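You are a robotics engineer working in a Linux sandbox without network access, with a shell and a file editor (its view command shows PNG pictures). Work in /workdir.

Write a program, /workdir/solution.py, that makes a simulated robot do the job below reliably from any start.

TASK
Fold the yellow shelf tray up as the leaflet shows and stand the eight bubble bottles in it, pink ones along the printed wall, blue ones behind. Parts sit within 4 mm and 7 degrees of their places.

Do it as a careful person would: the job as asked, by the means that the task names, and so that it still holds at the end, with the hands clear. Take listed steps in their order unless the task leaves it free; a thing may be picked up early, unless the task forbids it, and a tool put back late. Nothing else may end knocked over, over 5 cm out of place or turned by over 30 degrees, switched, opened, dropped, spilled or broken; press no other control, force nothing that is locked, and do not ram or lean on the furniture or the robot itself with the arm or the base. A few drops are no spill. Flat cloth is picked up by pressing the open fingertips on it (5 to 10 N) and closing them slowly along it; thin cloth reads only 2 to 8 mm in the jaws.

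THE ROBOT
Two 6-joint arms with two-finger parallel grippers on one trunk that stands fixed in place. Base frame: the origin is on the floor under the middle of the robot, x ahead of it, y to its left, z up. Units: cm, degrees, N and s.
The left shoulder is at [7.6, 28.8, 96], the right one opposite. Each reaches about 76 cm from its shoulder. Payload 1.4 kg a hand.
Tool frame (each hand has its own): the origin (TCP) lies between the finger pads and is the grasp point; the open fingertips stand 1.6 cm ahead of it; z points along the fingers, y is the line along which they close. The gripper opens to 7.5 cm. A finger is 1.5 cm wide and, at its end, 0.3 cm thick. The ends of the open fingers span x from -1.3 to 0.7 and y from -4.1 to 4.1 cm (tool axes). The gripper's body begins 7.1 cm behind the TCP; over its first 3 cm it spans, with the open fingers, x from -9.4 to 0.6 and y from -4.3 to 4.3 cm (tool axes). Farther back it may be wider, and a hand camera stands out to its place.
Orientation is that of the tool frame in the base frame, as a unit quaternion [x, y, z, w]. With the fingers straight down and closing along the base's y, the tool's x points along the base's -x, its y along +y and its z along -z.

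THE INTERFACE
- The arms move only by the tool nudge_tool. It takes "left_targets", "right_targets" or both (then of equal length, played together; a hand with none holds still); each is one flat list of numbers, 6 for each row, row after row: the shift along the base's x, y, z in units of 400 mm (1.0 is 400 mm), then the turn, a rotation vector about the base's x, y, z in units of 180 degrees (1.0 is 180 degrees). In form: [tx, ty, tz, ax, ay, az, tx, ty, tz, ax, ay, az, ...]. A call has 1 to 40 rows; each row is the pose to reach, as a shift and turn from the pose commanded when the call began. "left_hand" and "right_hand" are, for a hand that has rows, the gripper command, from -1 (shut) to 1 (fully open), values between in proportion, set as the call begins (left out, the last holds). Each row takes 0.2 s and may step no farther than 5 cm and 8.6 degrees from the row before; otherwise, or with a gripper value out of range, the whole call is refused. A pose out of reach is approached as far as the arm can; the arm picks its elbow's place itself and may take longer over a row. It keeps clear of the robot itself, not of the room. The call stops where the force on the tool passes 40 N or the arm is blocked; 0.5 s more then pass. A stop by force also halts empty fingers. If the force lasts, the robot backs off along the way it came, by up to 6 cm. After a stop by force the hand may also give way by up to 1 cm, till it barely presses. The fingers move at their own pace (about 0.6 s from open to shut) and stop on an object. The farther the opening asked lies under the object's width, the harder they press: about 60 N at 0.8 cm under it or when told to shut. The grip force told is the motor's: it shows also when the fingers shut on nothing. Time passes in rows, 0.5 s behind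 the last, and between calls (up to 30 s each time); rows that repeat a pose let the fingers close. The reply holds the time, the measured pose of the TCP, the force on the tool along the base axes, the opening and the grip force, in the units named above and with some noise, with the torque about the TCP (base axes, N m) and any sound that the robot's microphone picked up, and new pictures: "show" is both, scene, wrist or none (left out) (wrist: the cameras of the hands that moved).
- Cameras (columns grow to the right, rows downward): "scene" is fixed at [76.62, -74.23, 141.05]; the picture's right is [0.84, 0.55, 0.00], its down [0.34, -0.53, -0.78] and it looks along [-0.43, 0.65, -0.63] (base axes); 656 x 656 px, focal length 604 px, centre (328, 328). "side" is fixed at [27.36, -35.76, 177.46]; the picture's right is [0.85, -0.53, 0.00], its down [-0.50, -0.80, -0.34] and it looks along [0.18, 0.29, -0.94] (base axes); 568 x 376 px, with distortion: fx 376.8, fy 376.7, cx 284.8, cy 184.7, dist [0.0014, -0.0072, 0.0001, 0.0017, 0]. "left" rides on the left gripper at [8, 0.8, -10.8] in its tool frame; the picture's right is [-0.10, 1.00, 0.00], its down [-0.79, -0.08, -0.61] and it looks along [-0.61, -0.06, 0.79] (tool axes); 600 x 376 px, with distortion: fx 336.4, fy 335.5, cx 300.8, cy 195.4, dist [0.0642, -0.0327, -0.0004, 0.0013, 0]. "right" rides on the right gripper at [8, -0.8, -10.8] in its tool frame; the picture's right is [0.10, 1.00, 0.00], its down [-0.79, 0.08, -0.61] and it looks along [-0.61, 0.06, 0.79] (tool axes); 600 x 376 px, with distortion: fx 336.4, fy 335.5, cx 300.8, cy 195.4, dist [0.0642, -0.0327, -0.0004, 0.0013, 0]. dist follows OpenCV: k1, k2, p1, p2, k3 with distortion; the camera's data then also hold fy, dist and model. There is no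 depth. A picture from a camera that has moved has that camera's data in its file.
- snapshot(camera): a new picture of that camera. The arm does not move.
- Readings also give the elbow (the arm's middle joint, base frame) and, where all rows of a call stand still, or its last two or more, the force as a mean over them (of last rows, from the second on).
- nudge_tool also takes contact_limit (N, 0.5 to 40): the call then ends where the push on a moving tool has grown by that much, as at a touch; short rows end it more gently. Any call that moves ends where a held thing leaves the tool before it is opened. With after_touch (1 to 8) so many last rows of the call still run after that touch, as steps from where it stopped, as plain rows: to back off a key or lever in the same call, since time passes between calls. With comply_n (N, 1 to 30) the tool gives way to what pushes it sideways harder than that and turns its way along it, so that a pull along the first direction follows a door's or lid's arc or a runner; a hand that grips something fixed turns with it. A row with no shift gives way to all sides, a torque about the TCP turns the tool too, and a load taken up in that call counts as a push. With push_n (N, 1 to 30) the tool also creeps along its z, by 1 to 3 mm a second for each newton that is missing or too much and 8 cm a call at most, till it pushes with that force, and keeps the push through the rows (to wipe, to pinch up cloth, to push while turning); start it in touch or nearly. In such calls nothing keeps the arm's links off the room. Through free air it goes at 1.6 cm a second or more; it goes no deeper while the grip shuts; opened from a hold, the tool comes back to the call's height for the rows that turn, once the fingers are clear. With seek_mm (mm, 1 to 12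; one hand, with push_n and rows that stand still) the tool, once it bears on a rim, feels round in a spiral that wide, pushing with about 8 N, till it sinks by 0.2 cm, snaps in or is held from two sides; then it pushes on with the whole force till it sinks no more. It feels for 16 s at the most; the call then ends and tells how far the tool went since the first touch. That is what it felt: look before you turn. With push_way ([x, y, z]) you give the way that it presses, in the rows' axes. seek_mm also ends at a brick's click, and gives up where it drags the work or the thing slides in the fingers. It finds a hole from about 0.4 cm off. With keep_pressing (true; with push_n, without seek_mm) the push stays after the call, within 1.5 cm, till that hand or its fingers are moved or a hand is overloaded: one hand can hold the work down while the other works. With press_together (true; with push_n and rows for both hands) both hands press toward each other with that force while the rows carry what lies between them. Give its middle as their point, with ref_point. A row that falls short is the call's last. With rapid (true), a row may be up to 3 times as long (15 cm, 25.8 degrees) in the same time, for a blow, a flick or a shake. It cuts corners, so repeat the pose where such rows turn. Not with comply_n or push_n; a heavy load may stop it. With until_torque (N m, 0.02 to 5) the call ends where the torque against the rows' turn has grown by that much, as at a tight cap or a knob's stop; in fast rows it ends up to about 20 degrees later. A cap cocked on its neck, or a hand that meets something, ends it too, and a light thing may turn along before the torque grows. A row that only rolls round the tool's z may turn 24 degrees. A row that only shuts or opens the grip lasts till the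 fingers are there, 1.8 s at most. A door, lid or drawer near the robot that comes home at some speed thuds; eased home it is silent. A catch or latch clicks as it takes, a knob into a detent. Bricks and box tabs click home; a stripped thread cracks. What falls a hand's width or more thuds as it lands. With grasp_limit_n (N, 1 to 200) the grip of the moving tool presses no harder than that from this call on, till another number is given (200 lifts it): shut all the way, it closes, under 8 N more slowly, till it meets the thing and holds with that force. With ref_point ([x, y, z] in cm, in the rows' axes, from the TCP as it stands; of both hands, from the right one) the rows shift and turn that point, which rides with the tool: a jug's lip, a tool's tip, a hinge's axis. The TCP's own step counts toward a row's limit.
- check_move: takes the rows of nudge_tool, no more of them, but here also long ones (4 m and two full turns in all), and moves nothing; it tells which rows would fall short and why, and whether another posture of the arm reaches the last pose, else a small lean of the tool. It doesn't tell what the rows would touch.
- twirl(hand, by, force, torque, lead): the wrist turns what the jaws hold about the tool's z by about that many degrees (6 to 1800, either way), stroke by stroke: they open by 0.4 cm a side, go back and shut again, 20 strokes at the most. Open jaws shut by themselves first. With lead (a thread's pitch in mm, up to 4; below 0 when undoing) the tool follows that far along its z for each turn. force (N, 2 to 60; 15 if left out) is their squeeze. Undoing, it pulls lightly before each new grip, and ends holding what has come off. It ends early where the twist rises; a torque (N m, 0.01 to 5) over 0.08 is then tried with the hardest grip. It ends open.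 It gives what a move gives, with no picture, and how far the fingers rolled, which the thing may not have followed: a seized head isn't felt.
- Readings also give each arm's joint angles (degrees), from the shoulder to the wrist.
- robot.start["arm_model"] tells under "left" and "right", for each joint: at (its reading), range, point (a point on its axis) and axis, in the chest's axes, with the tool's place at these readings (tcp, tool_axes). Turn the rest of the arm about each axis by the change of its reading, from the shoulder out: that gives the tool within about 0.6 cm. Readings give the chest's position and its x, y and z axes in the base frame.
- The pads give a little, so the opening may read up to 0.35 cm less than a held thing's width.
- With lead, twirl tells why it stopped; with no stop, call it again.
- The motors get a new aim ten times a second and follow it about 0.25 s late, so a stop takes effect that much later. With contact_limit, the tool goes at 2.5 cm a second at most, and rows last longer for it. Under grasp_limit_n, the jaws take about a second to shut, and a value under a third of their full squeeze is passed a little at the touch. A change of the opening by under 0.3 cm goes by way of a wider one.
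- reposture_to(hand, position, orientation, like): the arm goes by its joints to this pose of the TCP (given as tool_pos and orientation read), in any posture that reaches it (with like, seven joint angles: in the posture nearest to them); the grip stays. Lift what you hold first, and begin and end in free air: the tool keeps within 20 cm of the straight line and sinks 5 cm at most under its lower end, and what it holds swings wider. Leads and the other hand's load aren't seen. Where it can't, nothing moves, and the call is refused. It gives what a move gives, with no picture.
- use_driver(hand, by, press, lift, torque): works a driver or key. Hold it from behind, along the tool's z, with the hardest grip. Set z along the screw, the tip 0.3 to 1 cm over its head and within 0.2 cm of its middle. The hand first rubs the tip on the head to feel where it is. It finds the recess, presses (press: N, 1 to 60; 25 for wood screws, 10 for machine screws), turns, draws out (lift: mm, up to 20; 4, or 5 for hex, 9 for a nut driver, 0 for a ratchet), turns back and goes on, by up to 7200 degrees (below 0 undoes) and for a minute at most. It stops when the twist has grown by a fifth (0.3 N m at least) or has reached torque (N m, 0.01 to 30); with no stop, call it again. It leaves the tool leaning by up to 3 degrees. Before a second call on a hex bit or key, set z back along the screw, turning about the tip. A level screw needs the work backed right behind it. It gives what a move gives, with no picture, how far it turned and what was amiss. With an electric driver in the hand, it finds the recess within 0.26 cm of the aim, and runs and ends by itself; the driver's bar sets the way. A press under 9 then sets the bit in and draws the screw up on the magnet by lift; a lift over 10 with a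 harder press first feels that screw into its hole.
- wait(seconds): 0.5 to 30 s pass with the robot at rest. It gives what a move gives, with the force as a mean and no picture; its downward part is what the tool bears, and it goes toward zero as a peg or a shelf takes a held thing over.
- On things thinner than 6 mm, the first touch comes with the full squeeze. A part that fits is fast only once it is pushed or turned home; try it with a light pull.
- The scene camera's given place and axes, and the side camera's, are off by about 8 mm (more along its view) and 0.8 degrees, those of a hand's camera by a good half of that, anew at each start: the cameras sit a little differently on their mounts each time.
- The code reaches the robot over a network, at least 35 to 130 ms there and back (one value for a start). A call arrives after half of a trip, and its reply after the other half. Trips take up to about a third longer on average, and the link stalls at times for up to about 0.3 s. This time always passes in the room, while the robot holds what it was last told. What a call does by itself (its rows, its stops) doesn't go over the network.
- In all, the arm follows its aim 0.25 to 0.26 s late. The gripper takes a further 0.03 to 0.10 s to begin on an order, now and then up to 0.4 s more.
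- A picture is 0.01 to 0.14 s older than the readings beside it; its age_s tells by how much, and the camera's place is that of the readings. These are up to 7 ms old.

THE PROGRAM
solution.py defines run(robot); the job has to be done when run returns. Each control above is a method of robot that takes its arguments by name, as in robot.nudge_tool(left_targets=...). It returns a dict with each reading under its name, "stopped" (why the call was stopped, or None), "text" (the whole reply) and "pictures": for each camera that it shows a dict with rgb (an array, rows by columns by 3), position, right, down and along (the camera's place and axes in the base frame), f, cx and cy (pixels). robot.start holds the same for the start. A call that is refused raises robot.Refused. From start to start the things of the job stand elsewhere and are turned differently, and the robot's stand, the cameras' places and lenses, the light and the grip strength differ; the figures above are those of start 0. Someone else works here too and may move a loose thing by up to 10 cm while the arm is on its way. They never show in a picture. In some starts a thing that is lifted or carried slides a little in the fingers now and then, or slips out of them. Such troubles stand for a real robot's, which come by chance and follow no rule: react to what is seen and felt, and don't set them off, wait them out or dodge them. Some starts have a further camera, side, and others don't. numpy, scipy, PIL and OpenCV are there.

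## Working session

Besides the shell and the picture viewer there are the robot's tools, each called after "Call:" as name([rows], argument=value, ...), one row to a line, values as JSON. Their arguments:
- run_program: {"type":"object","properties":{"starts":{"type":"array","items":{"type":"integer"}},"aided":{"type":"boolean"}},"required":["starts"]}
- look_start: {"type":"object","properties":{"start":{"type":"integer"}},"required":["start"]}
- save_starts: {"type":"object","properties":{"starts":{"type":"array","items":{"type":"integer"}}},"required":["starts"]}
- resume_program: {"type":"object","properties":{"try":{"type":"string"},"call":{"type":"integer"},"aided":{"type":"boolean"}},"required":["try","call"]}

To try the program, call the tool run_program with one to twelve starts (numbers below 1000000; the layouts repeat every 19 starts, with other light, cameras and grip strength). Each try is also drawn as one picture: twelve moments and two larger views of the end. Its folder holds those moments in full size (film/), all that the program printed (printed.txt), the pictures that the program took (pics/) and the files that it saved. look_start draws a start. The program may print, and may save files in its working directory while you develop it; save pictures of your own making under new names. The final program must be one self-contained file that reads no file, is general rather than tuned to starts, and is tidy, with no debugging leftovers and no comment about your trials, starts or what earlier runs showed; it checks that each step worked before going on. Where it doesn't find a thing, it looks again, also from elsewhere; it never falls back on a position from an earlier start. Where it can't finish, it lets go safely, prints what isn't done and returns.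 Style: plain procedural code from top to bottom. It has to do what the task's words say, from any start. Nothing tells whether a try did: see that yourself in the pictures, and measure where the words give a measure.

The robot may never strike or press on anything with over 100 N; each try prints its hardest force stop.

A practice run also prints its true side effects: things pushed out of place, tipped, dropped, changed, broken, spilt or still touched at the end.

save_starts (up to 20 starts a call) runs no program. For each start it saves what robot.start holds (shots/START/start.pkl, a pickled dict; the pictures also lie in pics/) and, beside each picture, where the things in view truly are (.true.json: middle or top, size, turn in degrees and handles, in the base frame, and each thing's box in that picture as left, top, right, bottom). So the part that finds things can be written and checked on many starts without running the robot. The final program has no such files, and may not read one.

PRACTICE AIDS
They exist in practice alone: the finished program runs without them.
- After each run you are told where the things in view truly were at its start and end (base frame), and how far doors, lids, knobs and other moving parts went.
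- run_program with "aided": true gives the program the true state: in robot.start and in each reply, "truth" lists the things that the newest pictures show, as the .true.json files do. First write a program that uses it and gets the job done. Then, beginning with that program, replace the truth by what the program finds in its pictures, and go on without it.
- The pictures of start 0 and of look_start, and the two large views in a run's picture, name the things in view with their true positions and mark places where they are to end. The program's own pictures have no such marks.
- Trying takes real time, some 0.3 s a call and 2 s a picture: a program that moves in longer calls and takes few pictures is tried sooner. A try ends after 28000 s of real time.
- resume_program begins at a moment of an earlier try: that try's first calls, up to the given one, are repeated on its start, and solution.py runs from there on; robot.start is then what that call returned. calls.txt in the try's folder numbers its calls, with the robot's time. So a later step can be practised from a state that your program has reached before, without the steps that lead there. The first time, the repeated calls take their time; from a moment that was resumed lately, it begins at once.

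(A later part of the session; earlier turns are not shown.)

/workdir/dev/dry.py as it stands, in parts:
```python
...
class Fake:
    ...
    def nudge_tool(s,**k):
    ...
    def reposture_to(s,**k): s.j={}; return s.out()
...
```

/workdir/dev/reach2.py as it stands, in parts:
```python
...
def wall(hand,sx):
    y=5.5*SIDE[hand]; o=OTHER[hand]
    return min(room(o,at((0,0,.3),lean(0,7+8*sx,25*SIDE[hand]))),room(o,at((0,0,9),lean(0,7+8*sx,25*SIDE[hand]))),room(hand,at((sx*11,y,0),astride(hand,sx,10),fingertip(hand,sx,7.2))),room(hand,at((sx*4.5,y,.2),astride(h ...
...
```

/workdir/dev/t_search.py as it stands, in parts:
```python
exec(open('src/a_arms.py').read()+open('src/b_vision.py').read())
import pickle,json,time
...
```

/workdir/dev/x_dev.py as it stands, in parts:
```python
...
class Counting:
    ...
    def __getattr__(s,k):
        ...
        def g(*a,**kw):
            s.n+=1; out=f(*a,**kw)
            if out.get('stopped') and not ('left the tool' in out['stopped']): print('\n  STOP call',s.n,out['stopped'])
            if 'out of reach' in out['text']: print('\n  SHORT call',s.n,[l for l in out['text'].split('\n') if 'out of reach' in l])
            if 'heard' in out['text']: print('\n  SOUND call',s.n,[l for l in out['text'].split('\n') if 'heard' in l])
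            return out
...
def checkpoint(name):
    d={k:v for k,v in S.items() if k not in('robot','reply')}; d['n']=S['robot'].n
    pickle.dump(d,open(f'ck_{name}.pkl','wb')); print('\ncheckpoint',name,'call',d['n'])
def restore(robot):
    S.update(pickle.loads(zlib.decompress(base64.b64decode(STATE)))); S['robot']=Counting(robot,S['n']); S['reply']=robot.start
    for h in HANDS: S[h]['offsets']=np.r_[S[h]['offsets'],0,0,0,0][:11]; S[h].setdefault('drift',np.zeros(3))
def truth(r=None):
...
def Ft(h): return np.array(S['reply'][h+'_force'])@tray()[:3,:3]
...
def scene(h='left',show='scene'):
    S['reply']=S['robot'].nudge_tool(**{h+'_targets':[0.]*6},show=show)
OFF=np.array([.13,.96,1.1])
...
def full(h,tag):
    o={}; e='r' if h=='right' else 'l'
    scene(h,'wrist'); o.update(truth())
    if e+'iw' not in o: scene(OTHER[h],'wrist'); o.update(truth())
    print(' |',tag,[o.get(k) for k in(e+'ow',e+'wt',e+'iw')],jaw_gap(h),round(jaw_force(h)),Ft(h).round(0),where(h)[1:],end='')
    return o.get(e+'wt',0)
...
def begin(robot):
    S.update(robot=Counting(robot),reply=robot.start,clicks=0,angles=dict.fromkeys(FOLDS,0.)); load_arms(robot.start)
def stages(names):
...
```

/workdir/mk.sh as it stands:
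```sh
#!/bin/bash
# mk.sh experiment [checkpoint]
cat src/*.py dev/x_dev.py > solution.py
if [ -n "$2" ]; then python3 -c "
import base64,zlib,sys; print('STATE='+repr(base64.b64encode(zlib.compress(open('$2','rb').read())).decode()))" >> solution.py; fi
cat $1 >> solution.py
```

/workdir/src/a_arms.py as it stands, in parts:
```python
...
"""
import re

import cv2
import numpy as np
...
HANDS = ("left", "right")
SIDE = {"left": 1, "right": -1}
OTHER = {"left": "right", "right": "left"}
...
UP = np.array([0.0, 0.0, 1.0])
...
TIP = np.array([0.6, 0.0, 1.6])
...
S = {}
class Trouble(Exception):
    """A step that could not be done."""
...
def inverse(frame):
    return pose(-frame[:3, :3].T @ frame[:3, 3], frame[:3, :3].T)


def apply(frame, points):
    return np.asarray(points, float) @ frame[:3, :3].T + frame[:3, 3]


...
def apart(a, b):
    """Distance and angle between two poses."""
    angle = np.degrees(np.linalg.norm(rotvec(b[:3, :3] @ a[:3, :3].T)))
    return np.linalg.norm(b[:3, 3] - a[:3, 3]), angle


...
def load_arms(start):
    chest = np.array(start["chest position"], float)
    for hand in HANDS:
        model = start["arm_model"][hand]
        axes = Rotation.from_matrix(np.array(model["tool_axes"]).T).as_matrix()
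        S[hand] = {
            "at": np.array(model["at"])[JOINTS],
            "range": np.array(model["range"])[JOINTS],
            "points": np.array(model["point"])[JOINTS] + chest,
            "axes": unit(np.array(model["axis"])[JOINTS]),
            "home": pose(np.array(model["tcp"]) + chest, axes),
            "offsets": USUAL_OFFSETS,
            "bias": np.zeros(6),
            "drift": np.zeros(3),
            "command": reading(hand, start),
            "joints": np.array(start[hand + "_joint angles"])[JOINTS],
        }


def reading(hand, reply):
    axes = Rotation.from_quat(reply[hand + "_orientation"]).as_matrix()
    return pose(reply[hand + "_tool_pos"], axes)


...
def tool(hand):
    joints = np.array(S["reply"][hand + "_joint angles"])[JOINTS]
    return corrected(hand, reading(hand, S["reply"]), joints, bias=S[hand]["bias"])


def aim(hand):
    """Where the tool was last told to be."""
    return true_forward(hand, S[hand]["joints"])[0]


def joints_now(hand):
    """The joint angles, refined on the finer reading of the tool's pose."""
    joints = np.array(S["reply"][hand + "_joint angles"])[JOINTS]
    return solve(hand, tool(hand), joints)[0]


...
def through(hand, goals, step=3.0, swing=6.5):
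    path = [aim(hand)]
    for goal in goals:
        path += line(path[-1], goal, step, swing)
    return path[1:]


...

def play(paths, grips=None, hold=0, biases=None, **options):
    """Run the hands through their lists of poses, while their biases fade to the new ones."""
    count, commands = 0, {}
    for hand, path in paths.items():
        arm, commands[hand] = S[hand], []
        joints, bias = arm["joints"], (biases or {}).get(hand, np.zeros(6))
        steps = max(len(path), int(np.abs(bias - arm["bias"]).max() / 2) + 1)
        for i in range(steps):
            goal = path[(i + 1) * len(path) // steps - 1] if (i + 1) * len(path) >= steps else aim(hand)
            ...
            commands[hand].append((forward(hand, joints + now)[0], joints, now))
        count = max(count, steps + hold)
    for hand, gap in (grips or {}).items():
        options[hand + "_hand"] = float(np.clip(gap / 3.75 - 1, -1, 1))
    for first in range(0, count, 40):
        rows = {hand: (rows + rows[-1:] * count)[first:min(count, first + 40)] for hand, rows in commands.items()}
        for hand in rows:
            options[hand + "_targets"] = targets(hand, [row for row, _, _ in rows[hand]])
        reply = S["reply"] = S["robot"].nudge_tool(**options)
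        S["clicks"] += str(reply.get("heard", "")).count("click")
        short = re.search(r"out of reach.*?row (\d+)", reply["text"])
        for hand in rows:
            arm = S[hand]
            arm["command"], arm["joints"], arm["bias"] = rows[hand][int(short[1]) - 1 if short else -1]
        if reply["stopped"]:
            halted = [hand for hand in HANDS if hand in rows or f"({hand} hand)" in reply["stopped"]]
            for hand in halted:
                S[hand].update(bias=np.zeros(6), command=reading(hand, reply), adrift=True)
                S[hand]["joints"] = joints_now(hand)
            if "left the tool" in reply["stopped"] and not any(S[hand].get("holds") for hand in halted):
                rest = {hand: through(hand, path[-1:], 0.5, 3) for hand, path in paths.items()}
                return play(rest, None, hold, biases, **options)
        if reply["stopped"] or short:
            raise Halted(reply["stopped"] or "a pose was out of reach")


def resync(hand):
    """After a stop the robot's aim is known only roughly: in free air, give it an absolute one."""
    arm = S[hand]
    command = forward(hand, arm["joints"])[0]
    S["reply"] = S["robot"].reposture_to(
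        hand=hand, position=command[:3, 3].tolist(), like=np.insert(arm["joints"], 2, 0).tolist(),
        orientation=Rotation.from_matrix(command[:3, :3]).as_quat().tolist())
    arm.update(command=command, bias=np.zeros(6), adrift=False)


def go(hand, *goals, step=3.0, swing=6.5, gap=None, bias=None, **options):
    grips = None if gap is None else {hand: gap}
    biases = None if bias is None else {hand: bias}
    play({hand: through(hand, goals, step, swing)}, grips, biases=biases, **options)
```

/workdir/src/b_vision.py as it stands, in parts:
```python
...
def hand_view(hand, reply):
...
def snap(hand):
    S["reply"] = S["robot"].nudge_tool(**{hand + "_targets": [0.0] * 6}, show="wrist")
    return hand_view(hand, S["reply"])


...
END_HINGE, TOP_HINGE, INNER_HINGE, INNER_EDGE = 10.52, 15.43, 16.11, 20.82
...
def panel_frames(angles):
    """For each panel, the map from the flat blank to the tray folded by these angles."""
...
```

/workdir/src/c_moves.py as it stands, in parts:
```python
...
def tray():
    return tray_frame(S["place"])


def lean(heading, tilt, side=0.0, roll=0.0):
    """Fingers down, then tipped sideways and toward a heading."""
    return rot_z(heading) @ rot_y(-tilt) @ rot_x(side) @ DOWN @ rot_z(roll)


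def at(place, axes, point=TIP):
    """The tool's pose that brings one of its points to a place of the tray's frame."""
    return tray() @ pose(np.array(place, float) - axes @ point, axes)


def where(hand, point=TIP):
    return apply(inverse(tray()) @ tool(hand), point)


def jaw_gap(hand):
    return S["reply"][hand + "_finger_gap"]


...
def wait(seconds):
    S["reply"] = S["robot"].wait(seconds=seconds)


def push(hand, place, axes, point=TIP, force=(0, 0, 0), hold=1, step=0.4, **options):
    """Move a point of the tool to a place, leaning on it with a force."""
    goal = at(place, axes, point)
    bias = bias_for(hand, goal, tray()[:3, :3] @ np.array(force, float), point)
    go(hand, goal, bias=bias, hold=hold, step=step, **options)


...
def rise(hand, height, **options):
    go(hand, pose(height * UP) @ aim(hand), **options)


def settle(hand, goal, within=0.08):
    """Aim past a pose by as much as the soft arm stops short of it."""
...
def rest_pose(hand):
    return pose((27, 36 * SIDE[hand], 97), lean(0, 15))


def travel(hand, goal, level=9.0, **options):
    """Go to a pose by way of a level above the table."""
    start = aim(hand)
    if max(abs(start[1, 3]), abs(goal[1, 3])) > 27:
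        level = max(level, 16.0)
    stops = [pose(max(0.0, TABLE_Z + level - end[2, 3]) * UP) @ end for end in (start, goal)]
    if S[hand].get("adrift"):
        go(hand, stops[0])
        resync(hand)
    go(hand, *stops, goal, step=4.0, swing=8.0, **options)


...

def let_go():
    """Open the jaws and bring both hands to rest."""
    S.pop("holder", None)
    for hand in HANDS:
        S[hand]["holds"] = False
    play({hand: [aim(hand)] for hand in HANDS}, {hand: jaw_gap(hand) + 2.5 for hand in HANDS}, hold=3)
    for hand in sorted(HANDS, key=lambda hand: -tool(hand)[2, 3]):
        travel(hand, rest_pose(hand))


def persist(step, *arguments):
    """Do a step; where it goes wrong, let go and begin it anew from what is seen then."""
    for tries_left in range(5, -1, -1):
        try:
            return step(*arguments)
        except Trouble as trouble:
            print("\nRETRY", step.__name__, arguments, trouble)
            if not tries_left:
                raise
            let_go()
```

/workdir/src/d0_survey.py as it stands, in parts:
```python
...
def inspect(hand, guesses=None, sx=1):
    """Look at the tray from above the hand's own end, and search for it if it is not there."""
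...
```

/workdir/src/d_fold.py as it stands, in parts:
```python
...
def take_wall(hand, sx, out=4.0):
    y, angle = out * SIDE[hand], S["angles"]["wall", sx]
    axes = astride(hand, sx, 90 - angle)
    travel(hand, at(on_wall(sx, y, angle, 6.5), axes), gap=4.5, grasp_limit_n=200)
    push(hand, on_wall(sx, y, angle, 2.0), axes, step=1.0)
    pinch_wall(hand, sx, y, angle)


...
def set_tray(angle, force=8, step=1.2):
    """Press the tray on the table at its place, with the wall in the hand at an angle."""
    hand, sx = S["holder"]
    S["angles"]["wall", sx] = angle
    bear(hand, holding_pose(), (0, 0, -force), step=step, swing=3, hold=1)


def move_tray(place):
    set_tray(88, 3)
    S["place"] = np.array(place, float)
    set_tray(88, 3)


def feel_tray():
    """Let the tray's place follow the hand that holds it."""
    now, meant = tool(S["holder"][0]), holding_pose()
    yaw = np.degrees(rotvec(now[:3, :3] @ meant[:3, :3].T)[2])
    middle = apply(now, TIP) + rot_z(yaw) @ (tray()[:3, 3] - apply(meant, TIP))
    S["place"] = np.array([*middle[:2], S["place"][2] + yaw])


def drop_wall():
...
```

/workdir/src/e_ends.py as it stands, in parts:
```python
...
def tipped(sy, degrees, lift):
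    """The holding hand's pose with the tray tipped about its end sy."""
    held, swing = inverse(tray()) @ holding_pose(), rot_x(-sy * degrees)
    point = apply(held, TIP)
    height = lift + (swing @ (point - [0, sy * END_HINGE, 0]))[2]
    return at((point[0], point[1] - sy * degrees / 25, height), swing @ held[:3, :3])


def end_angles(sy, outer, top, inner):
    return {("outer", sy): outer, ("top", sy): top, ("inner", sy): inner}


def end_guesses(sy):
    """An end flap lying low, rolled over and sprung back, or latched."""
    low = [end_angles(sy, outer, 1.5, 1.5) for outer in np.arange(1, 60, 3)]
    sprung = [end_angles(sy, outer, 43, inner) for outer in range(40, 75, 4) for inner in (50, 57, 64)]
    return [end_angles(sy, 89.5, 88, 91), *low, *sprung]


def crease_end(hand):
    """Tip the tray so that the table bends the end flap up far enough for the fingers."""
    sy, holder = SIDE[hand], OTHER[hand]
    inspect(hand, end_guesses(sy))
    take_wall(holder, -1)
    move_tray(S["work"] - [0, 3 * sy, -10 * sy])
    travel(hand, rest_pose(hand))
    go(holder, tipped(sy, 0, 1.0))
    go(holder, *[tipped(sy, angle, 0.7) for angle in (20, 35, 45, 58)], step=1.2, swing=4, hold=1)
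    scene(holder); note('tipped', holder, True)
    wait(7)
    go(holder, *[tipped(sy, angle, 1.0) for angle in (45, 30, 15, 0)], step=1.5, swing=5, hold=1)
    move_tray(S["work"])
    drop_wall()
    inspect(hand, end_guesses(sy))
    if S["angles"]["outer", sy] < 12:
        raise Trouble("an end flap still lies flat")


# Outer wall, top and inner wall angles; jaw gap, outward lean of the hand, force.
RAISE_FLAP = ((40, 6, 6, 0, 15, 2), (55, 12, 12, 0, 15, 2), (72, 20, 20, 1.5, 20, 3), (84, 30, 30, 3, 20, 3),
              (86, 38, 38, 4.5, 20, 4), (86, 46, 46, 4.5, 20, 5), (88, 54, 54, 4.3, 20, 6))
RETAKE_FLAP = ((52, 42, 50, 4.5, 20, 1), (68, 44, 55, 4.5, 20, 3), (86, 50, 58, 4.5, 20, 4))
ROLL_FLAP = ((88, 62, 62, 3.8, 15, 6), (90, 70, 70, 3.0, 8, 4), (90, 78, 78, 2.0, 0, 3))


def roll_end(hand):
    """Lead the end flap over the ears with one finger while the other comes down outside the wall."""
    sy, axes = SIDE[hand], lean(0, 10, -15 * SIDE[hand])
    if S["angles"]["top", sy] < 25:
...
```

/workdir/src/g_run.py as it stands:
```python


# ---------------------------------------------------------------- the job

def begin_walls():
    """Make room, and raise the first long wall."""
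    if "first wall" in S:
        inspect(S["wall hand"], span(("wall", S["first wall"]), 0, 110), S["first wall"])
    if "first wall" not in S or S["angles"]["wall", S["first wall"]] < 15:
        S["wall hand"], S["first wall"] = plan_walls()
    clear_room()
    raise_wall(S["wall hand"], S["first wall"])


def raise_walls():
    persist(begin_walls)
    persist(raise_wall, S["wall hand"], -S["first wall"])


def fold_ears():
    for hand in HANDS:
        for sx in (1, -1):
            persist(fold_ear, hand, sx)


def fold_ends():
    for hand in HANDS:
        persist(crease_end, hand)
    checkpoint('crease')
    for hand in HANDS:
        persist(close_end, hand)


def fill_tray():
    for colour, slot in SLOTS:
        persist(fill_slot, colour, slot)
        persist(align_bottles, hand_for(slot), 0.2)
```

```bash
cd /workdir; python3 - <<'EOF'
p='src/e_ends.py'; s=open(p).read()
a=s.index('def end_angles'); 
s=s[:a]+'''def end_angles(sy, outer, top, inner):
    return {("outer", sy): outer, ("top", sy): top, ("inner", sy): inner}


def end_guesses(sy):
    """An end flap lying low, rolled over more or less and sprung back, or standing in its slots."""
    low = [end_angles(sy, outer, 1.5, 1.5) for outer in np.arange(1, 60, 3)]
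    sprung = [end_angles(sy, outer, fold, fold) for outer in range(42, 64, 4) for fold in range(8, 66, 7)]
    return [*low, *sprung, end_angles(sy, 89.5, 84, 95)] if S["rolled"][sy] else low


def crease_end(hand):
    """Tip the tray so that the table bends the end flap up far enough for the fingers."""
    sy, holder = SIDE[hand], OTHER[hand]
    take_wall(holder, -1)
    move_tray(S["work"] - [0, 3 * sy, -10 * sy])
    travel(hand, rest_pose(hand))
    go(holder, tipped(sy, 0, 1.0))
    go(holder, *[tipped(sy, angle, 0.7) for angle in (20, 35, 45, 58)], step=1.2, swing=4, hold=1)
    wait(7)
    go(holder, *[tipped(sy, angle, 1.0) for angle in (45, 30, 15, 0)], step=1.5, swing=5, hold=1)
    move_tray(S["work"])
    drop_wall()
    inspect(hand, end_guesses(sy))
    if S["angles"]["outer", sy] < 17:
        raise Trouble("an end flap still lies flat")


# Outer wall, top and inner wall angles; jaw gap, outward lean of the hand, force.
RAISE_FLAP = ((40, 6, 6, 0, 15, 2), (55, 12, 12, 0, 15, 2), (72, 20, 20, 1.5, 20, 3), (84, 30, 30, 3, 20, 3),
              (86, 38, 38, 4.5, 20, 4), (86, 46, 46, 4.5, 20, 5))
ROLL_FLAP = ((88, 54, 54, 4.3, 20, 6), (88, 62, 62, 3.8, 15, 6), (90, 70, 70, 3.2, 8, 4))


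def jaw_tip(hand, gap):
    """The tip of the outer finger of a hand astride its own end wall; of the inner one for a negative gap."""
    return TIP + [0, SIDE[hand] * gap / 2, 0]


def roll_end(hand):
    """Lead the end flap over the ears with one finger while the other comes down outside the wall."""
    sy, stages = SIDE[hand], ROLL_FLAP
    if S["angles"]["top", sy] + S["angles"]["inner", sy] < 70:
        stages, axes = RAISE_FLAP + ROLL_FLAP, lean(0, 10, -15 * sy)
        travel(hand, at((-2, sy * 22, 1.2), axes), gap=0, grasp_limit_n=200)
        for y, z in ((19.8, 1.5), (18.7, 3.3)):
            push(hand, (-2, sy * y, z), axes, force=(0, -sy * 2, 1))
    else:
        axes, outer = lean(0, 10, -25 * sy), jaw_tip(hand, 7)
        travel(hand, at((-2, sy * 16, 2.8), axes, outer), gap=7, grasp_limit_n=200)
        for y, z in ((13, 2.8), (11.8, 3.4), (10.7, 3.6)):
            push(hand, (-2, sy * y, z), axes, outer, (0, -sy * 4, 0))
    S["rolled"][sy] = True
    for outer, top, inner, gap, side, force in stages:
        feel_tray()
        flap = panel_frames({**S["angles"], **end_angles(sy, outer, top, inner)})["inner", sy]
        push(hand, apply(flap, (-2, sy * (INNER_HINGE + 3), -0.15)), lean(0, 10, -side * sy),
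             jaw_tip(hand, -gap), force * flap[:3, 2], step=0.5, gap=gap, hold=2)
        full(hand, 'roll')


def pinch_end(hand):
    """Squeeze the end wall near its foot until the tabs slide into their slots; gives the wall's middle."""
    sy, axes = SIDE[hand], lean(0, 10)
    feel_tray()
    push(hand, (-2, sy * 9.3, 2.4), axes, gap=3.2, hold=2)
    for gap in (3.2, 2.2, 1.6):
        push(hand, (-2, sy * (10.8 - gap / 2), 1.1), axes, gap=gap, hold=3)
        full(hand, gap)
    for _ in range(3):
        push(hand, (-2, sy * 10.2, 1.2), axes, gap=0, hold=8)
        middle, thickness = where(hand), jaw_gap(hand)
        full(hand, 'pinch')
        if thickness < 1.1:
            break
        push(hand, (-2, sy * 10.0, 1.0), axes, gap=thickness + 0.5, hold=3)
    push(hand, middle, axes, gap=2.5, hold=3)
    rise(hand, 6, step=1.5)
    if not 0.6 < thickness < 1.1:
        raise Trouble("an inner wall did not come upright")
    return middle


def press_rim(hand, middle):
    """Press the rim of the end wall down with shut fingers."""
    sy, axes = SIDE[hand], lean(0, 10)
    for inward in (0.2, 0.0, 0.4):
        above = at((0, middle[1] - sy * inward, 6.3), axes)
        go(hand, above, gap=0, hold=4)
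        settle(hand, above)
        spot = apply(inverse(tray()) @ aim(hand), TIP) * [1, 1, 0]
        for force in (6, 14, 22):
            push(hand, spot + 5.3 * UP, axes, force=(0, 0, -force), hold=3)
            full(hand, force)
            if where(hand)[2] < 4.6:
                break
        on_rim = where(hand)[2] > 4.6
        go(hand, above, step=0.6)
        if on_rim and S["clicks"] >= 2:
            return
    raise Trouble("the tabs of an end wall did not click")


def close_end(hand):
    sy = SIDE[hand]
    inspect(hand, end_guesses(sy))
    if S["angles"]["outer", sy] < 17:
        crease_end(hand)
    take_wall(OTHER[hand], -1, 6.5)
    move_tray(S["work"] - [0, 2 * sy, 0])
    set_tray(89, force=10)
    inspect(hand)
    if S["angles"]["outer", sy] < 80:
        S["clicks"] = 0
        roll_end(hand)
    else:
        travel(hand, at((-2, sy * 9.3, 6.5), lean(0, 10)), gap=3.2)
    press_rim(hand, pinch_end(hand))
    S["angles"].update(end_angles(sy, 89.5, 89, 90))
    inspect(hand)
    drop_wall()
'''
open(p,'w').write(s)

p='src/a_arms.py'; s=open(p).read()
s=s.replace('''def play(paths''','''def call(control, **arguments):
    """Use one of the robot's controls, keep its reply and count the clicks that were heard."""
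    reply = S["reply"] = getattr(S["robot"], control)(**arguments)
    S["clicks"] += str(reply.get("heard", "")).count("click")
    return reply


def play(paths''')
s=s.replace('''        reply = S["reply"] = S["robot"].nudge_tool(**options)
        S["clicks"] += str(reply.get("heard", "")).count("click")
''','''        reply = call("nudge_tool", **options)
''')
s=s.replace('''            halted = [hand for hand in HANDS if hand in rows or f"({hand} hand)" in reply["stopped"]]
''','''            halted = rows if "left the tool" in reply["stopped"] else HANDS
''')
s=s.replace('''    S["reply"] = S["robot"].reposture_to(
        hand=hand, position=command[:3, 3].tolist(), like=np.insert(arm["joints"], 2, 0).tolist(),
        orientation=Rotation.from_matrix(command[:3, :3]).as_quat().tolist())''','''    call("reposture_to", hand=hand, position=command[:3, 3].tolist(), like=np.insert(arm["joints"], 2, 0).tolist(),
         orientation=Rotation.from_matrix(command[:3, :3]).as_quat().tolist())''')
open(p,'w').write(s)

p='src/b_vision.py'; s=open(p).read()
s=s.replace('''    S["reply"] = S["robot"].nudge_tool(**{hand + "_targets": [0.0] * 6}, show="wrist")
    return hand_view(hand, S["reply"])''','''    return hand_view(hand, call("nudge_tool", **{hand + "_targets": [0.0] * 6}, show="wrist"))''')
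open(p,'w').write(s)

p='src/c_moves.py'; s=open(p).read()
s=s.replace('''    S["reply"] = S["robot"].wait(seconds=seconds)''','''    call("wait", seconds=seconds)''')
a=s.index('def let_go'); b=s.index('def persist')
s=s[:a]+'''def let_go():
    """Open the jaws and bring both hands to rest, taking turns where one is in the other's way."""
    S.pop("holder", None)
    for hand in HANDS:
        S[hand]["holds"] = False
        with suppress(Halted):
            go(hand, aim(hand), gap=jaw_gap(hand) + 2.5, hold=3)
    for hand in 4 * sorted(HANDS, key=lambda hand: -tool(hand)[2, 3]):
        if apart(aim(hand), rest_pose(hand))[0] > 0.5 or S[hand]["adrift"]:
            with suppress(Trouble):
                travel(hand, rest_pose(hand))


'''+s[b:]
s=s.replace('S[hand].get("adrift")','S[hand]["adrift"]')
open(p,'w').write(s)
p='src/a_arms.py'; s=open(p).read()
s=s.replace('import re\n','import re\nfrom contextlib import suppress\n')
s=s.replace('''            "drift": np.zeros(3),
''','''            "drift": np.zeros(3),
            "adrift": False,
            "holds": False,
''').replace('S[hand].get("holds")','S[hand]["holds"]')
open(p,'w').write(s)

p='src/g_run.py'; s=open(p).read()
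s=s.replace('''    for hand in HANDS:
        persist(crease_end, hand)
    checkpoint('crease')
''','')
open(p,'w').write(s)

p='dev/x_dev.py'; s=open(p).read()
s=s.replace('''S[h].setdefault('drift',np.zeros(3))''','''S[h].setdefault('drift',np.zeros(3)); S[h].setdefault('adrift',False); S[h].setdefault('holds',False); S.setdefault('rolled',{1:False,-1:False})''')
s=s.replace('clicks=0,','clicks=0,rolled={1:False,-1:False},')
s=s.replace('''S['reply']=S['robot'].nudge_tool(**{h+'_targets':[0.]*6},show=show)''','''call('nudge_tool',**{h+'_targets':[0.]*6},show=show)''')
s=s.replace('''            if 'out of reach' in''','''            elif out.get('stopped'): print('\\n  left-tool call',s.n,out['stopped'][-60:],out['left_force'],out['right_force'])
            if 'out of reach' in''')
open(p,'w').write(s)
EOF
cat > dev/e54.py <<'EOF'
@guard
def run(robot):
    restore(robot)
    stages('fold_ends')
EOF
./mk.sh dev/e54.py runs/106_start1/ck_fold_ears.pkl; python3 -c "import solution"
```

```text
(no output)
```

Call:
resume_program(try="106_start1", call=407, aided=true)

```text
start 1: the program ran to its end; ended at 1637 s after 654 calls; force stops 1, the hardest at 40 N; side effects: shelf tray front is still touched; shelf tray right inner is still touched; picture: runs/112_start1/film.png
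truly, at the start (base frame, cm): yellow shelf tray middle [44.5, -2.1, 74.1], turned -109.0 degrees; small bubble bottle middle [36.2, 18.0, 79.9], turned 18.0 degrees; small bubble bottle middle [37.3, -36.8, 79.9], turned 17.0 degrees; small bubble bottle middle [40.6, 32.6, 79.9], turned -108.0 degrees; small bubble bottle middle [42.5, -44.1, 79.9], turned 63.0 degrees; small bubble bottle middle [47.4, -34.2, 79.9], turned 60.0 degrees; small bubble bottle middle [54.5, 26.1, 79.9], turned -2.0 degrees; small bubble bottle middle [59.7, -33.3, 79.9], turned 111.0 degrees; small bubble bottle middle [64.0, 30.8, 79.9], turned 67.0 degrees; yellow shelf tray right inner wall middle [38.4, -19.6, 74.1], turned to -0.0 degrees (shut 90.0, open 0.0); yellow shelf tray right wall top middle [39.3, -17.0, 74.1], turned to -0.0 degrees (shut 90.0, open 0.0); yellow shelf tray right outer wall middle [40.2, -14.4, 74.1], turned to 0.0 degrees (shut 90.0, open 0.0); yellow shelf tray right front ear middle [33.0, -11.3, 74.1], turned to 0.0 degrees (shut 90.0, open 0.0); yellow shelf tray right back ear middle [47.7, -16.5, 74.1], turned to -0.0 degrees (shut 90.0, open 0.0); yellow shelf tray front wall middle [37.1, 0.5, 74.1], turned to -0.0 degrees (shut 90.0, open 0.0); yellow shelf tray back wall middle [52.0, -4.7, 74.1], turned to -0.0 degrees (shut 90.0, open 0.0)
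truly, at the end (base frame, cm): yellow shelf tray middle [43.2, 2.7, 74.1], turned -88.0 degrees; small bubble bottle middle [35.7, 40.0, 79.9], turned 60.0 degrees; small bubble bottle middle [37.3, -36.8, 79.9], turned 17.0 degrees; small bubble bottle middle [41.1, 34.5, 79.9], turned -104.0 degrees; small bubble bottle middle [42.5, -44.1, 79.9], turned 63.0 degrees; small bubble bottle middle [47.4, -34.2, 79.9], turned 60.0 degrees; small bubble bottle middle [55.5, 34.4, 79.9], turned 8.0 degrees; small bubble bottle middle [58.3, -35.0, 79.9], turned 109.0 degrees; small bubble bottle middle [64.0, 30.8, 79.9], turned 67.0 degrees; yellow shelf tray right inner wall middle [43.7, -8.7, 79.2], turned to 72.3 degrees (shut 90.0, open 0.0); yellow shelf tray right wall top middle [43.8, -11.0, 78.2], turned to 43.3 degrees (shut 90.0, open 0.0); yellow shelf tray left front ear middle [39.7, 12.7, 76.5], turned to 89.5 degrees (shut 90.0, open 0.0); yellow shelf tray right back ear middle [46.7, -7.6, 76.5], turned to 85.9 degrees (shut 90.0, open 0.0); yellow shelf tray right outer wall middle [43.7, -9.5, 76.0], turned to 49.1 degrees (shut 90.0, open 0.0); yellow shelf tray right front ear middle [40.5, -7.7, 76.5], turned to 88.7 degrees (shut 90.0, open 0.0); yellow shelf tray front wall middle [37.7, 2.4, 76.6], turned to 89.5 degrees (shut 90.0, open 0.0)
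truly, parts that move: yellow shelf tray right inner wall turns from 90 (shut) to 0 (open) degrees: -0 at the start, -0.1 to 114.1 on the way, 72.3 at the end; yellow shelf tray right wall top turns from 90 (shut) to 0 (open) degrees: -0 at the start, -0.1 to 99.5 on the way, 43.3 at the end; yellow shelf tray right outer wall turns from 90 (shut) to 0 (open) degrees: 0 at the start, 0 to 90.6 on the way, 49.1 at the end; yellow shelf tray right front ear turns from 90 (shut) to 0 (open) degrees: 0 at the start, -6 to 150.2 on the way, 88.7 at the end; yellow shelf tray right back ear turns from 90 (shut) to 0 (open) degrees: -0 at the start, -9.7 to 142.7 on the way, 85.9 at the end; yellow shelf tray front wall turns from 90 (shut) to 0 (open) degrees: -0 at the start, -0 to 144.2 on the way, 89.5 at the end; yellow shelf tray back wall turns from 90 (shut) to 0 (open) degrees: -0 at the start, -0 to 146.2 on the way, 89.5 at the end; yellow shelf tray left front ear turns from 90 (shut) to 0 (open) degrees: -0 at the start, -17.3 to 147.6 on the way, 89.5 at the end
/89.5 riw=56/65.6
 | roll [69.9, 49.7, 71.9] 4.33 1 [-1.  2.  3.] [-9.58  4.17] | roll [73.6, 29.7, 94.2] 3.86 1 [-2. -1. 12.] [-9.56  4.03] | roll [82.4, 12.6, 113.7] 3.31 8 [-2.  1. 15.] [-9.22  3.68]
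  left-tool call 953 ng left the tool; the commanded pose is now the measured one [-0.6, 1.4, 4.3] [2.9, 1.6, 0.1]
 | 3.2 [86.9, 59.7, 92.2] 3.16 0 [-1. -1.  2.] [-9.08  1.51] | 2.2 [88.4, 65.9, 98.0] 2.18 0 [1. 1. 1.] [-9.6   1.28] | 1.6 [89.1, 69.0, 101.8] 1.64 1 [-1. -0. -0.] [-9.84  1.11] | pinch [90.1, 68.1, 112.0] 0.82 54 [1. 2. 0.] [-10.17   1.15] | 6 [49.2, 47.4, 76.0] 0.0 42 [-0.  0.  3.] [-10.12   5.42] | 14 [49.2, 47.1, 76.3] 0.0 41 [ 1.  1. 14.] [-10.02   5.35] | 22 [49.6, 44.5, 79.0] 0.0 41 [-1. -1. 21.] [-9.89  5.37] | 6 [47.5, 46.7, 75.7] 0.0 42 [0. 1. 1.] [-10.35   5.41] | 14 [47.1, 47.4, 76.5] 0.0 42 [-2. -1. 10.] [-10.25   5.32] | 22 [47.1, 47.4, 76.6] 0.0 42 [-1. -1. 17.] [-10.2    5.42] | 6 [47.8, 47.2, 76.5] 0.0 42 [0. 1. 3.] [-9.86  5.36] | 14 [47.8, 47.2, 76.5] 0.0 42 [-2. -1. 11.] [-9.78  5.41] | 22 [48.7, 42.2, 81.6] 0.0 42 [-0.  0. 22.] [-9.76  5.43]
RETRY close_end ('right',) the tabs of an end wall did not click

 look1004 0.65 [43.47  2.64  2.09] [0.17 0.04 0.09] row=46/49.8 rwt=56/40.4 riw=56/66.7
 [pinch T=([44.5, 3.0, 74.1], -86.0, 0) riw=66.5 g0.2/54 F-2,1,5 [-4.44  5.6   3.31]]
 look1013 0.69 [43.46  2.69  2.68] [ 0.26  0.09 -0.32] lbe=83/89.5 lfe=85/89.5 riw=54/66.5
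 | roll [71.7, 47.5, 74.9] 4.33 1 [-1.  1.  3.] [-9.59  4.05] | roll [74.7, 30.5, 94.0] 3.86 2 [-2. -1. 12.] [-9.43  3.95] | roll [84.8, 39.2, 101.7] 3.24 1 [-1.  2.  2.] [-9.6   3.03] | 3.2 [86.9, 59.6, 92.2] 3.24 0 [-0.  0.  2.] [-9.2   1.49] | 2.2 [88.4, 66.0, 97.6] 2.22 0 [1. 1. 1.] [-9.72  1.21] | 1.6 [89.2, 68.8, 103.0] 1.56 1 [-2. -2. -1.] [-9.92  1.06] | pinch [90.2, 68.1, 111.9] 0.9 18 [-1. -0.  1.] [-10.16   1.12] | 6 [50.0, 47.5, 75.7] 0.0 42 [-1. -1.  5.] [-10.04   5.27] | 14 [50.0, 47.5, 75.7] 0.0 42 [-2.  0. 13.] [-9.99  5.3 ] | 22 [50.4, 44.6, 78.7] 0.0 41 [ 0.  0. 24.] [-10.01   5.34] | 6 [47.9, 47.5, 76.2] 0.0 42 [-2. -0.  2.] [-10.4    5.26] | 14 [47.8, 47.5, 76.3] 0.0 41 [-1. -1. 14.] [-10.42   5.27] | 22 [47.7, 47.5, 76.3] 0.0 41 [-0.  1. 23.] [-10.42   5.33] | 6 [48.3, 47.4, 76.2] 0.0 42 [ 0. -1.  5.] [-9.8   5.29] | 14 [48.5, 46.2, 77.5] 0.0 42 [ 1.  1. 17.] [-9.88  5.33] | 22 [48.9, 43.9, 79.7] 0.0 42 [-1. -1. 22.] [-9.77  5.4 ]
RETRY close_end ('right',) the tabs of an end wall did not click
TROUBLE the tabs of an end wall did not click
```

```bash
cd /workdir; head -36 runs/112_start1/printed.txt | sed 's/ | /\n   | /g' | cut -c1-170 | head -75
```

```text
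 look410 0.86 [43.31  0.05  0.79] [ 0.11  0.05 -0.21] low=1/0.1 lwt=1/0.0 liw=1/-0.1
 [pinch T=([43.2, -0.1, 74.1], -90.0, 0) fw=87.8 rfe=88.6 rbe=83.9 bw=86.5 lfe=86.9 g0.2/54 F-1,-1,4 [-5.56 -4.2   2.13]]
 look428 0.89 [42.95 -0.02  0.7 ] [ 0.15  0.08 -0.3 ] low=26/ lwt=1/1.3 liw=1/1.4
 [pinch T=([42.7, -0.2, 74.2], -90.0, 0) g0.2/54 F-1,-1,3 [-5.59 -6.66  2.1 ]]
 look437 0.89 [43.02 -1.78 -0.  ] [ 0.12 -0.08 -0.  ] 

   | roll [50.4, 6.1, 5.3] 0.0 37 [ 0.  0. -1.] [16.41  5.9 ]
   | roll [65.3, 6.8, 5.9] 0.0 37 [ 0.  1. -3.] [13.83  7.62]
   | roll [85.6, 6.0, 5.1] 1.48 0 [ 0.  0. -0.] [11.69  8.23]
   | roll [90.5, 27.7, 12.7] 2.96 0 [-0.  2.  3.] [9.85 7.35]
   | roll [90.5, 48.4, 11.6] 4.49 0 [-1.  1.  2.] [9.68 6.24]
   | roll [89.9, 64.3, 11.2] 4.49 0 [-1. -1.  4.] [9.55 5.34]
   | roll [83.5, 92.9, 13.2] 4.33 1 [ 1. -0.  4.] [9.83 4.15]
   | roll [84.8, 83.6, 43.4] 3.86 1 [ 0. -1.  5.] [9.85 3.61]
   | roll [86.2, 82.1, 55.9] 3.24 1 [ 0. -2.  2.] [9.52 3.05]
   | 3.2 [88.4, 97.4, 51.0] 3.2 1 [-0.  0.  2.] [9.06 1.42]
   | 2.2 [89.6, 97.1, 61.0] 2.34 7 [1. 0. 8.] [9.54 1.4 ]
  left-tool call 464 ng left the tool; the commanded pose is now the measured one [-0.2, -1.1, -0.6] [-1.0, -0.3, 4.6]

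   | 1.6 [88.9, 75.7, 94.8] 1.64 0 [-2.  1.  0.] [9.82 1.22]
   | pinch [90.0, 69.3, 110.8] 0.86 54 [ 2. -1.  1.] [10.18  1.28]
   | 6 [50.8, 57.6, 64.0] 0.0 38 [-0.  1.  4.] [10.15  5.27]
   | 14 [50.8, 57.5, 64.4] 0.0 37 [-1.  1. 11.] [10.07  5.27]
   | 22 [50.7, 57.3, 64.8] 0.0 37 [ 0. -0. 21.] [10.09  5.3 ]
   | 6 [49.8, 57.9, 64.3] 0.0 38 [-3.  1.  2.] [10.41  5.21]
   | 14 [49.7, 57.9, 64.3] 0.0 38 [-1.  2. 10.] [10.37  5.26]
   | 22 [49.6, 57.9, 64.4] 0.0 38 [-0.  2. 18.] [10.3  5.3]
   | 6 [48.6, 57.8, 64.6] 0.0 38 [-1.  1.  4.] [10.03  5.23]
   | 14 [48.7, 57.8, 64.7] 0.0 38 [ 0.  1. 13.] [9.93 5.29]
   | 22 [48.8, 57.5, 65.1] 0.0 38 [ 1.  0. 23.] [9.93 5.33]
RETRY close_end ('left',) the tabs of an end wall did not click

 look508 0.86 [43.58 -1.77  0.83] [-0.02  0.13 -0.17] low=50/48.8 lwt=57/55.4 liw=57/61.7
 [pinch T=([44.5, -2.0, 74.1], -89.0, 0) fw=86.8 liw=61.6 lwt=55.3 g0.2/54 F1,1,4 [-4.42 -5.33  2.99]]
 look517 0.84 [43.52 -1.83  0.12] [0.02 0.07 0.12] liw=57/61.6

   | roll [69.9, 56.4, 63.9] 4.33 2 [ 1. -2.  3.] [9.5  4.11]
   | roll [74.0, 39.3, 84.3] 3.86 2 [ 1. -0. 10.] [9.39 3.96]
   | roll [83.4, 38.6, 98.2] 3.2 2 [-1. -2.  4.] [9.27 3.17]
   | 3.2 [87.2, 69.4, 84.3] 3.2 0 [-1.  1.  2.] [9.02 1.29]
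   | 2.2 [88.4, 74.0, 90.8] 2.18 0 [ 1. -2. -0.] [9.51 1.05]
   | 1.6 [89.0, 74.6, 96.7] 1.6 1 [ 1. -2. -0.] [9.72 1.08]
   | pinch [90.1, 67.6, 112.4] 0.86 54 [ 0. -2. -0.] [10.14  1.08]
   | 6 [51.3, 54.5, 66.5] 0.0 38 [-0. -1.  2.] [10.15  5.31]
   | 14 [51.3, 54.5, 67.1] 0.0 38 [-2.  1. 10.] [10.1   5.33]
   | 22 [51.4, 53.0, 69.3] 0.0 39 [-1.  0. 18.] [10.14  5.36]
   | 6 [50.5, 55.0, 67.1] 0.0 38 [-0.  0.  3.] [10.44  5.22]
   | 14 [50.4, 55.0, 67.3] 0.0 37 [-3.  0. 11.] [10.38  5.26]
   | 22 [50.3, 55.0, 67.4] 0.0 38 [ 0. -0. 21.] [10.38  5.3 ]
   | 6 [49.5, 55.0, 67.5] 0.0 38 [0. 1. 3.] [9.86 5.29]
   | 14 [49.7, 54.9, 67.6] 0.0 38 [ 2.  1. 14.] [9.8 5.3]
   | 22 [50.0, 53.3, 69.3] 0.0 38 [ 1.  0. 21.] [9.77 5.37]
RETRY close_end ('left',) the tabs of an end wall did not click

 look574 0.84 [43.61 -1.96 -0.28] [ 0.01  0.14 -0.28] low=51/50.0 lwt=57/53.1 liw=57/65.0
 [pinch T=([44.7, -2.1, 74.2], -90.0, 0) liw=64.9 lwt=53.0 g0.2/54 F-0,0,7 [-4.38 -5.29  3.09]]
 look583 0.84 [43.41 -1.99 -0.05] [ 0.01  0.01 -0.05] lwt=57/53.0 liw=57/64.9

   | roll [70.2, 53.5, 67.3] 4.33 1 [-1. -1.  3.] [9.6  4.08]
   | roll [76.8, 38.6, 86.3] 3.86 2 [-0. -2.  7.] [9.48 3.79]
  left-tool call 592 ng left the tool; the commanded pose is now the measured one [-0.5, -1.3, 2.2] [-0.6, -1.6, 1.7]

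   | roll [84.4, 42.9, 97.2] 3.2 1 [-1. -2.  2.] [9.57 2.97]
   | 3.2 [87.1, 67.6, 85.9] 3.2 1 [-1.  0.  1.] [9.21 1.26]
   | 2.2 [88.4, 73.6, 91.2] 2.18 1 [ 1. -1.  1.] [9.7  1.05]
   | 1.6 [89.1, 71.6, 100.6] 1.64 0 [ 1. -2.  0.] [9.98 0.84]
   | pinch [90.0, 72.3, 108.0] 0.86 54 [ 1. -1. -1.] [10.25  0.86]
  SOUND call 610 ['heard: click, click']

   | 6 [89.5, 80.6, 98.5] 0.0 38 [-1. -0.  6.] [10.17  5.31]
   | 14 [90.0, 82.4, 98.1] 0.0 37 [-0. -1. 16.] [10.13  5.34]
   | 22 [90.2, 87.1, 93.5] 0.0 38 [-1. -1. 21.] [10.12  5.35]
 look621 0.74 [43.48 -2.09 -0.2 ] [ 0.18  0.01 -0.2 ] 
```

```bash
cd /workdir; python3 - <<'EOF'
p='src/a_arms.py'; s=open(p).read()
a=s.index('        if reply["stopped"]:\n'); b=s.index('        if reply["stopped"] or short:')
s=s[:a]+'''        if reply["stopped"]:
            goals = {hand: paths.get(hand, [aim(hand)])[-1:] for hand in HANDS}
            biases = {**{hand: S[hand]["bias"] for hand in HANDS if hand not in paths}, **(biases or {})}
            for hand in HANDS:
                S[hand].update(bias=np.zeros(6), command=reading(hand, reply), adrift=True)
                S[hand]["joints"] = joints_now(hand)
            if "left the tool" in reply["stopped"] and not any(S[hand]["holds"] for hand in paths):
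                return play({hand: through(hand, goals[hand], 0.5, 3) for hand in HANDS}, None, hold, biases)
'''+s[b:]
open(p,'w').write(s)

p='src/e_ends.py'; s=open(p).read()
a=s.index('# Outer wall, top and'); b=s.index('def press_rim')
s=s[:a]+'''# Outer wall, top and inner wall angles; jaw gap, outward lean of the hand, force.
ROLL_STAGES = ((40, 6, 6, 0, 15, 2), (55, 12, 12, 0, 15, 2), (72, 20, 20, 1.5, 20, 3), (84, 30, 30, 3, 20, 3),
               (86, 38, 38, 4.5, 20, 4), (86, 46, 46, 4.5, 20, 5), (88, 54, 54, 4.3, 20, 6), (88, 62, 62, 3.8, 15, 6),
               (90, 70, 70, 3.2, 8, 4))


def jaw_tip(hand, gap):
    """The tip of the outer finger of a hand astride its own end wall; of the inner one for a negative gap."""
    return TIP + [0, SIDE[hand] * gap / 2, 0]


def roll_end(hand):
    """Lead the end flap over the ears with one finger while the other comes down outside the wall."""
    sy, axes = SIDE[hand], lean(0, 10, -15 * SIDE[hand])
    travel(hand, at((-2, sy * 22, 1.2), axes), gap=0, grasp_limit_n=200)
    S["rolled"][sy] = True
    for y, z in ((19.8, 1.5), (18.7, 3.3)):
        push(hand, (-2, sy * y, z), axes, force=(0, -sy * 2, 1))
    for outer, top, inner, gap, side, force in ROLL_STAGES:
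        feel_tray()
        flap = panel_frames({**S["angles"], **end_angles(sy, outer, top, inner)})["inner", sy]
        push(hand, apply(flap, (-2, sy * (INNER_HINGE + 3), -0.15)), lean(0, 10, -side * sy),
             jaw_tip(hand, -gap), force * flap[:3, 2], step=0.5, gap=gap, hold=2)
    full(hand, 'roll')


def retake_end(hand):
    """Push a flap that was rolled and has sprung back upright, and close the other finger over it."""
    sy = SIDE[hand]
    travel(hand, at((-2, sy * 16, 2.8), lean(0, 10, -25 * sy), jaw_tip(hand, 7)), gap=7, grasp_limit_n=200)
    for y, z, gap, side in ((13, 2.8, 7, 25), (11.8, 3.4, 7, 25), (10.7, 3.6, 7, 25), (10.7, 3.6, 5.6, 20),
                            (10.7, 3.4, 4.4, 12), (10.7, 2.6, 3.4, 4)):
        push(hand, (-2, sy * y, z), lean(0, 10, -side * sy), jaw_tip(hand, gap), (0, -sy * 4, 0), gap=gap, hold=2)
        full(hand, 'retake')


def pinch_end(hand):
    """Squeeze the end wall near its foot and draw it down until the tabs sit in their slots; gives the wall's middle."""
    sy, axes = SIDE[hand], lean(0, 10)
    feel_tray()
    push(hand, (-2, sy * 9.3, 2.4), axes, gap=3.2, hold=2)
    for gap in (3.2, 2.2, 1.6):
        push(hand, (-2, sy * (10.8 - gap / 2), 1.3), axes, gap=gap, hold=3)
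    for _ in range(3):
        push(hand, (-2, sy * 10.2, 1.4), axes, gap=0, hold=8)
        middle, thickness = where(hand), jaw_gap(hand)
        full(hand, 'pinch'); print('H',Ft(OTHER[hand]))
        if thickness < 1.1:
            break
        push(hand, (-2, sy * 10.0, 1.2), axes, gap=thickness + 0.5, hold=3)
    else:
        raise Trouble("an inner wall did not come upright")
    for gap in (None, 0.5, 0.85, 1.3):
        push(hand, middle, axes, force=(0, 0, -22), gap=gap, hold=5)
        full(hand, gap)
    push(hand, middle, axes, gap=2.5, hold=3)
    rise(hand, 6, step=1.5)
    return middle


'''+s[b:]
s=s.replace('''    if S["angles"]["outer", sy] < 80:
        S["clicks"] = 0
        roll_end(hand)
    else:
        travel(hand, at((-2, sy * 9.3, 6.5), lean(0, 10)), gap=3.2)
''','''    if S["angles"]["outer", sy] < 80:
        S["clicks"] = 0
        (roll_end if S["angles"]["top", sy] < 35 else retake_end)(hand)
    else:
        travel(hand, at((-2, sy * 9.3, 6.5), lean(0, 10)), gap=3.2)
''')
s=s.replace('''            full(hand, force)
''','').replace('''        on_rim = where''','''        full(hand, force)
        on_rim = where''')
open(p,'w').write(s)
EOF
sed -i "s/out\['stopped'\]\[-60:\]/out['stopped'][:60]/" dev/x_dev.py
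./mk.sh dev/e54.py runs/106_start1/ck_fold_ears.pkl; python3 -c "import solution"
```

```text
(no output)
```

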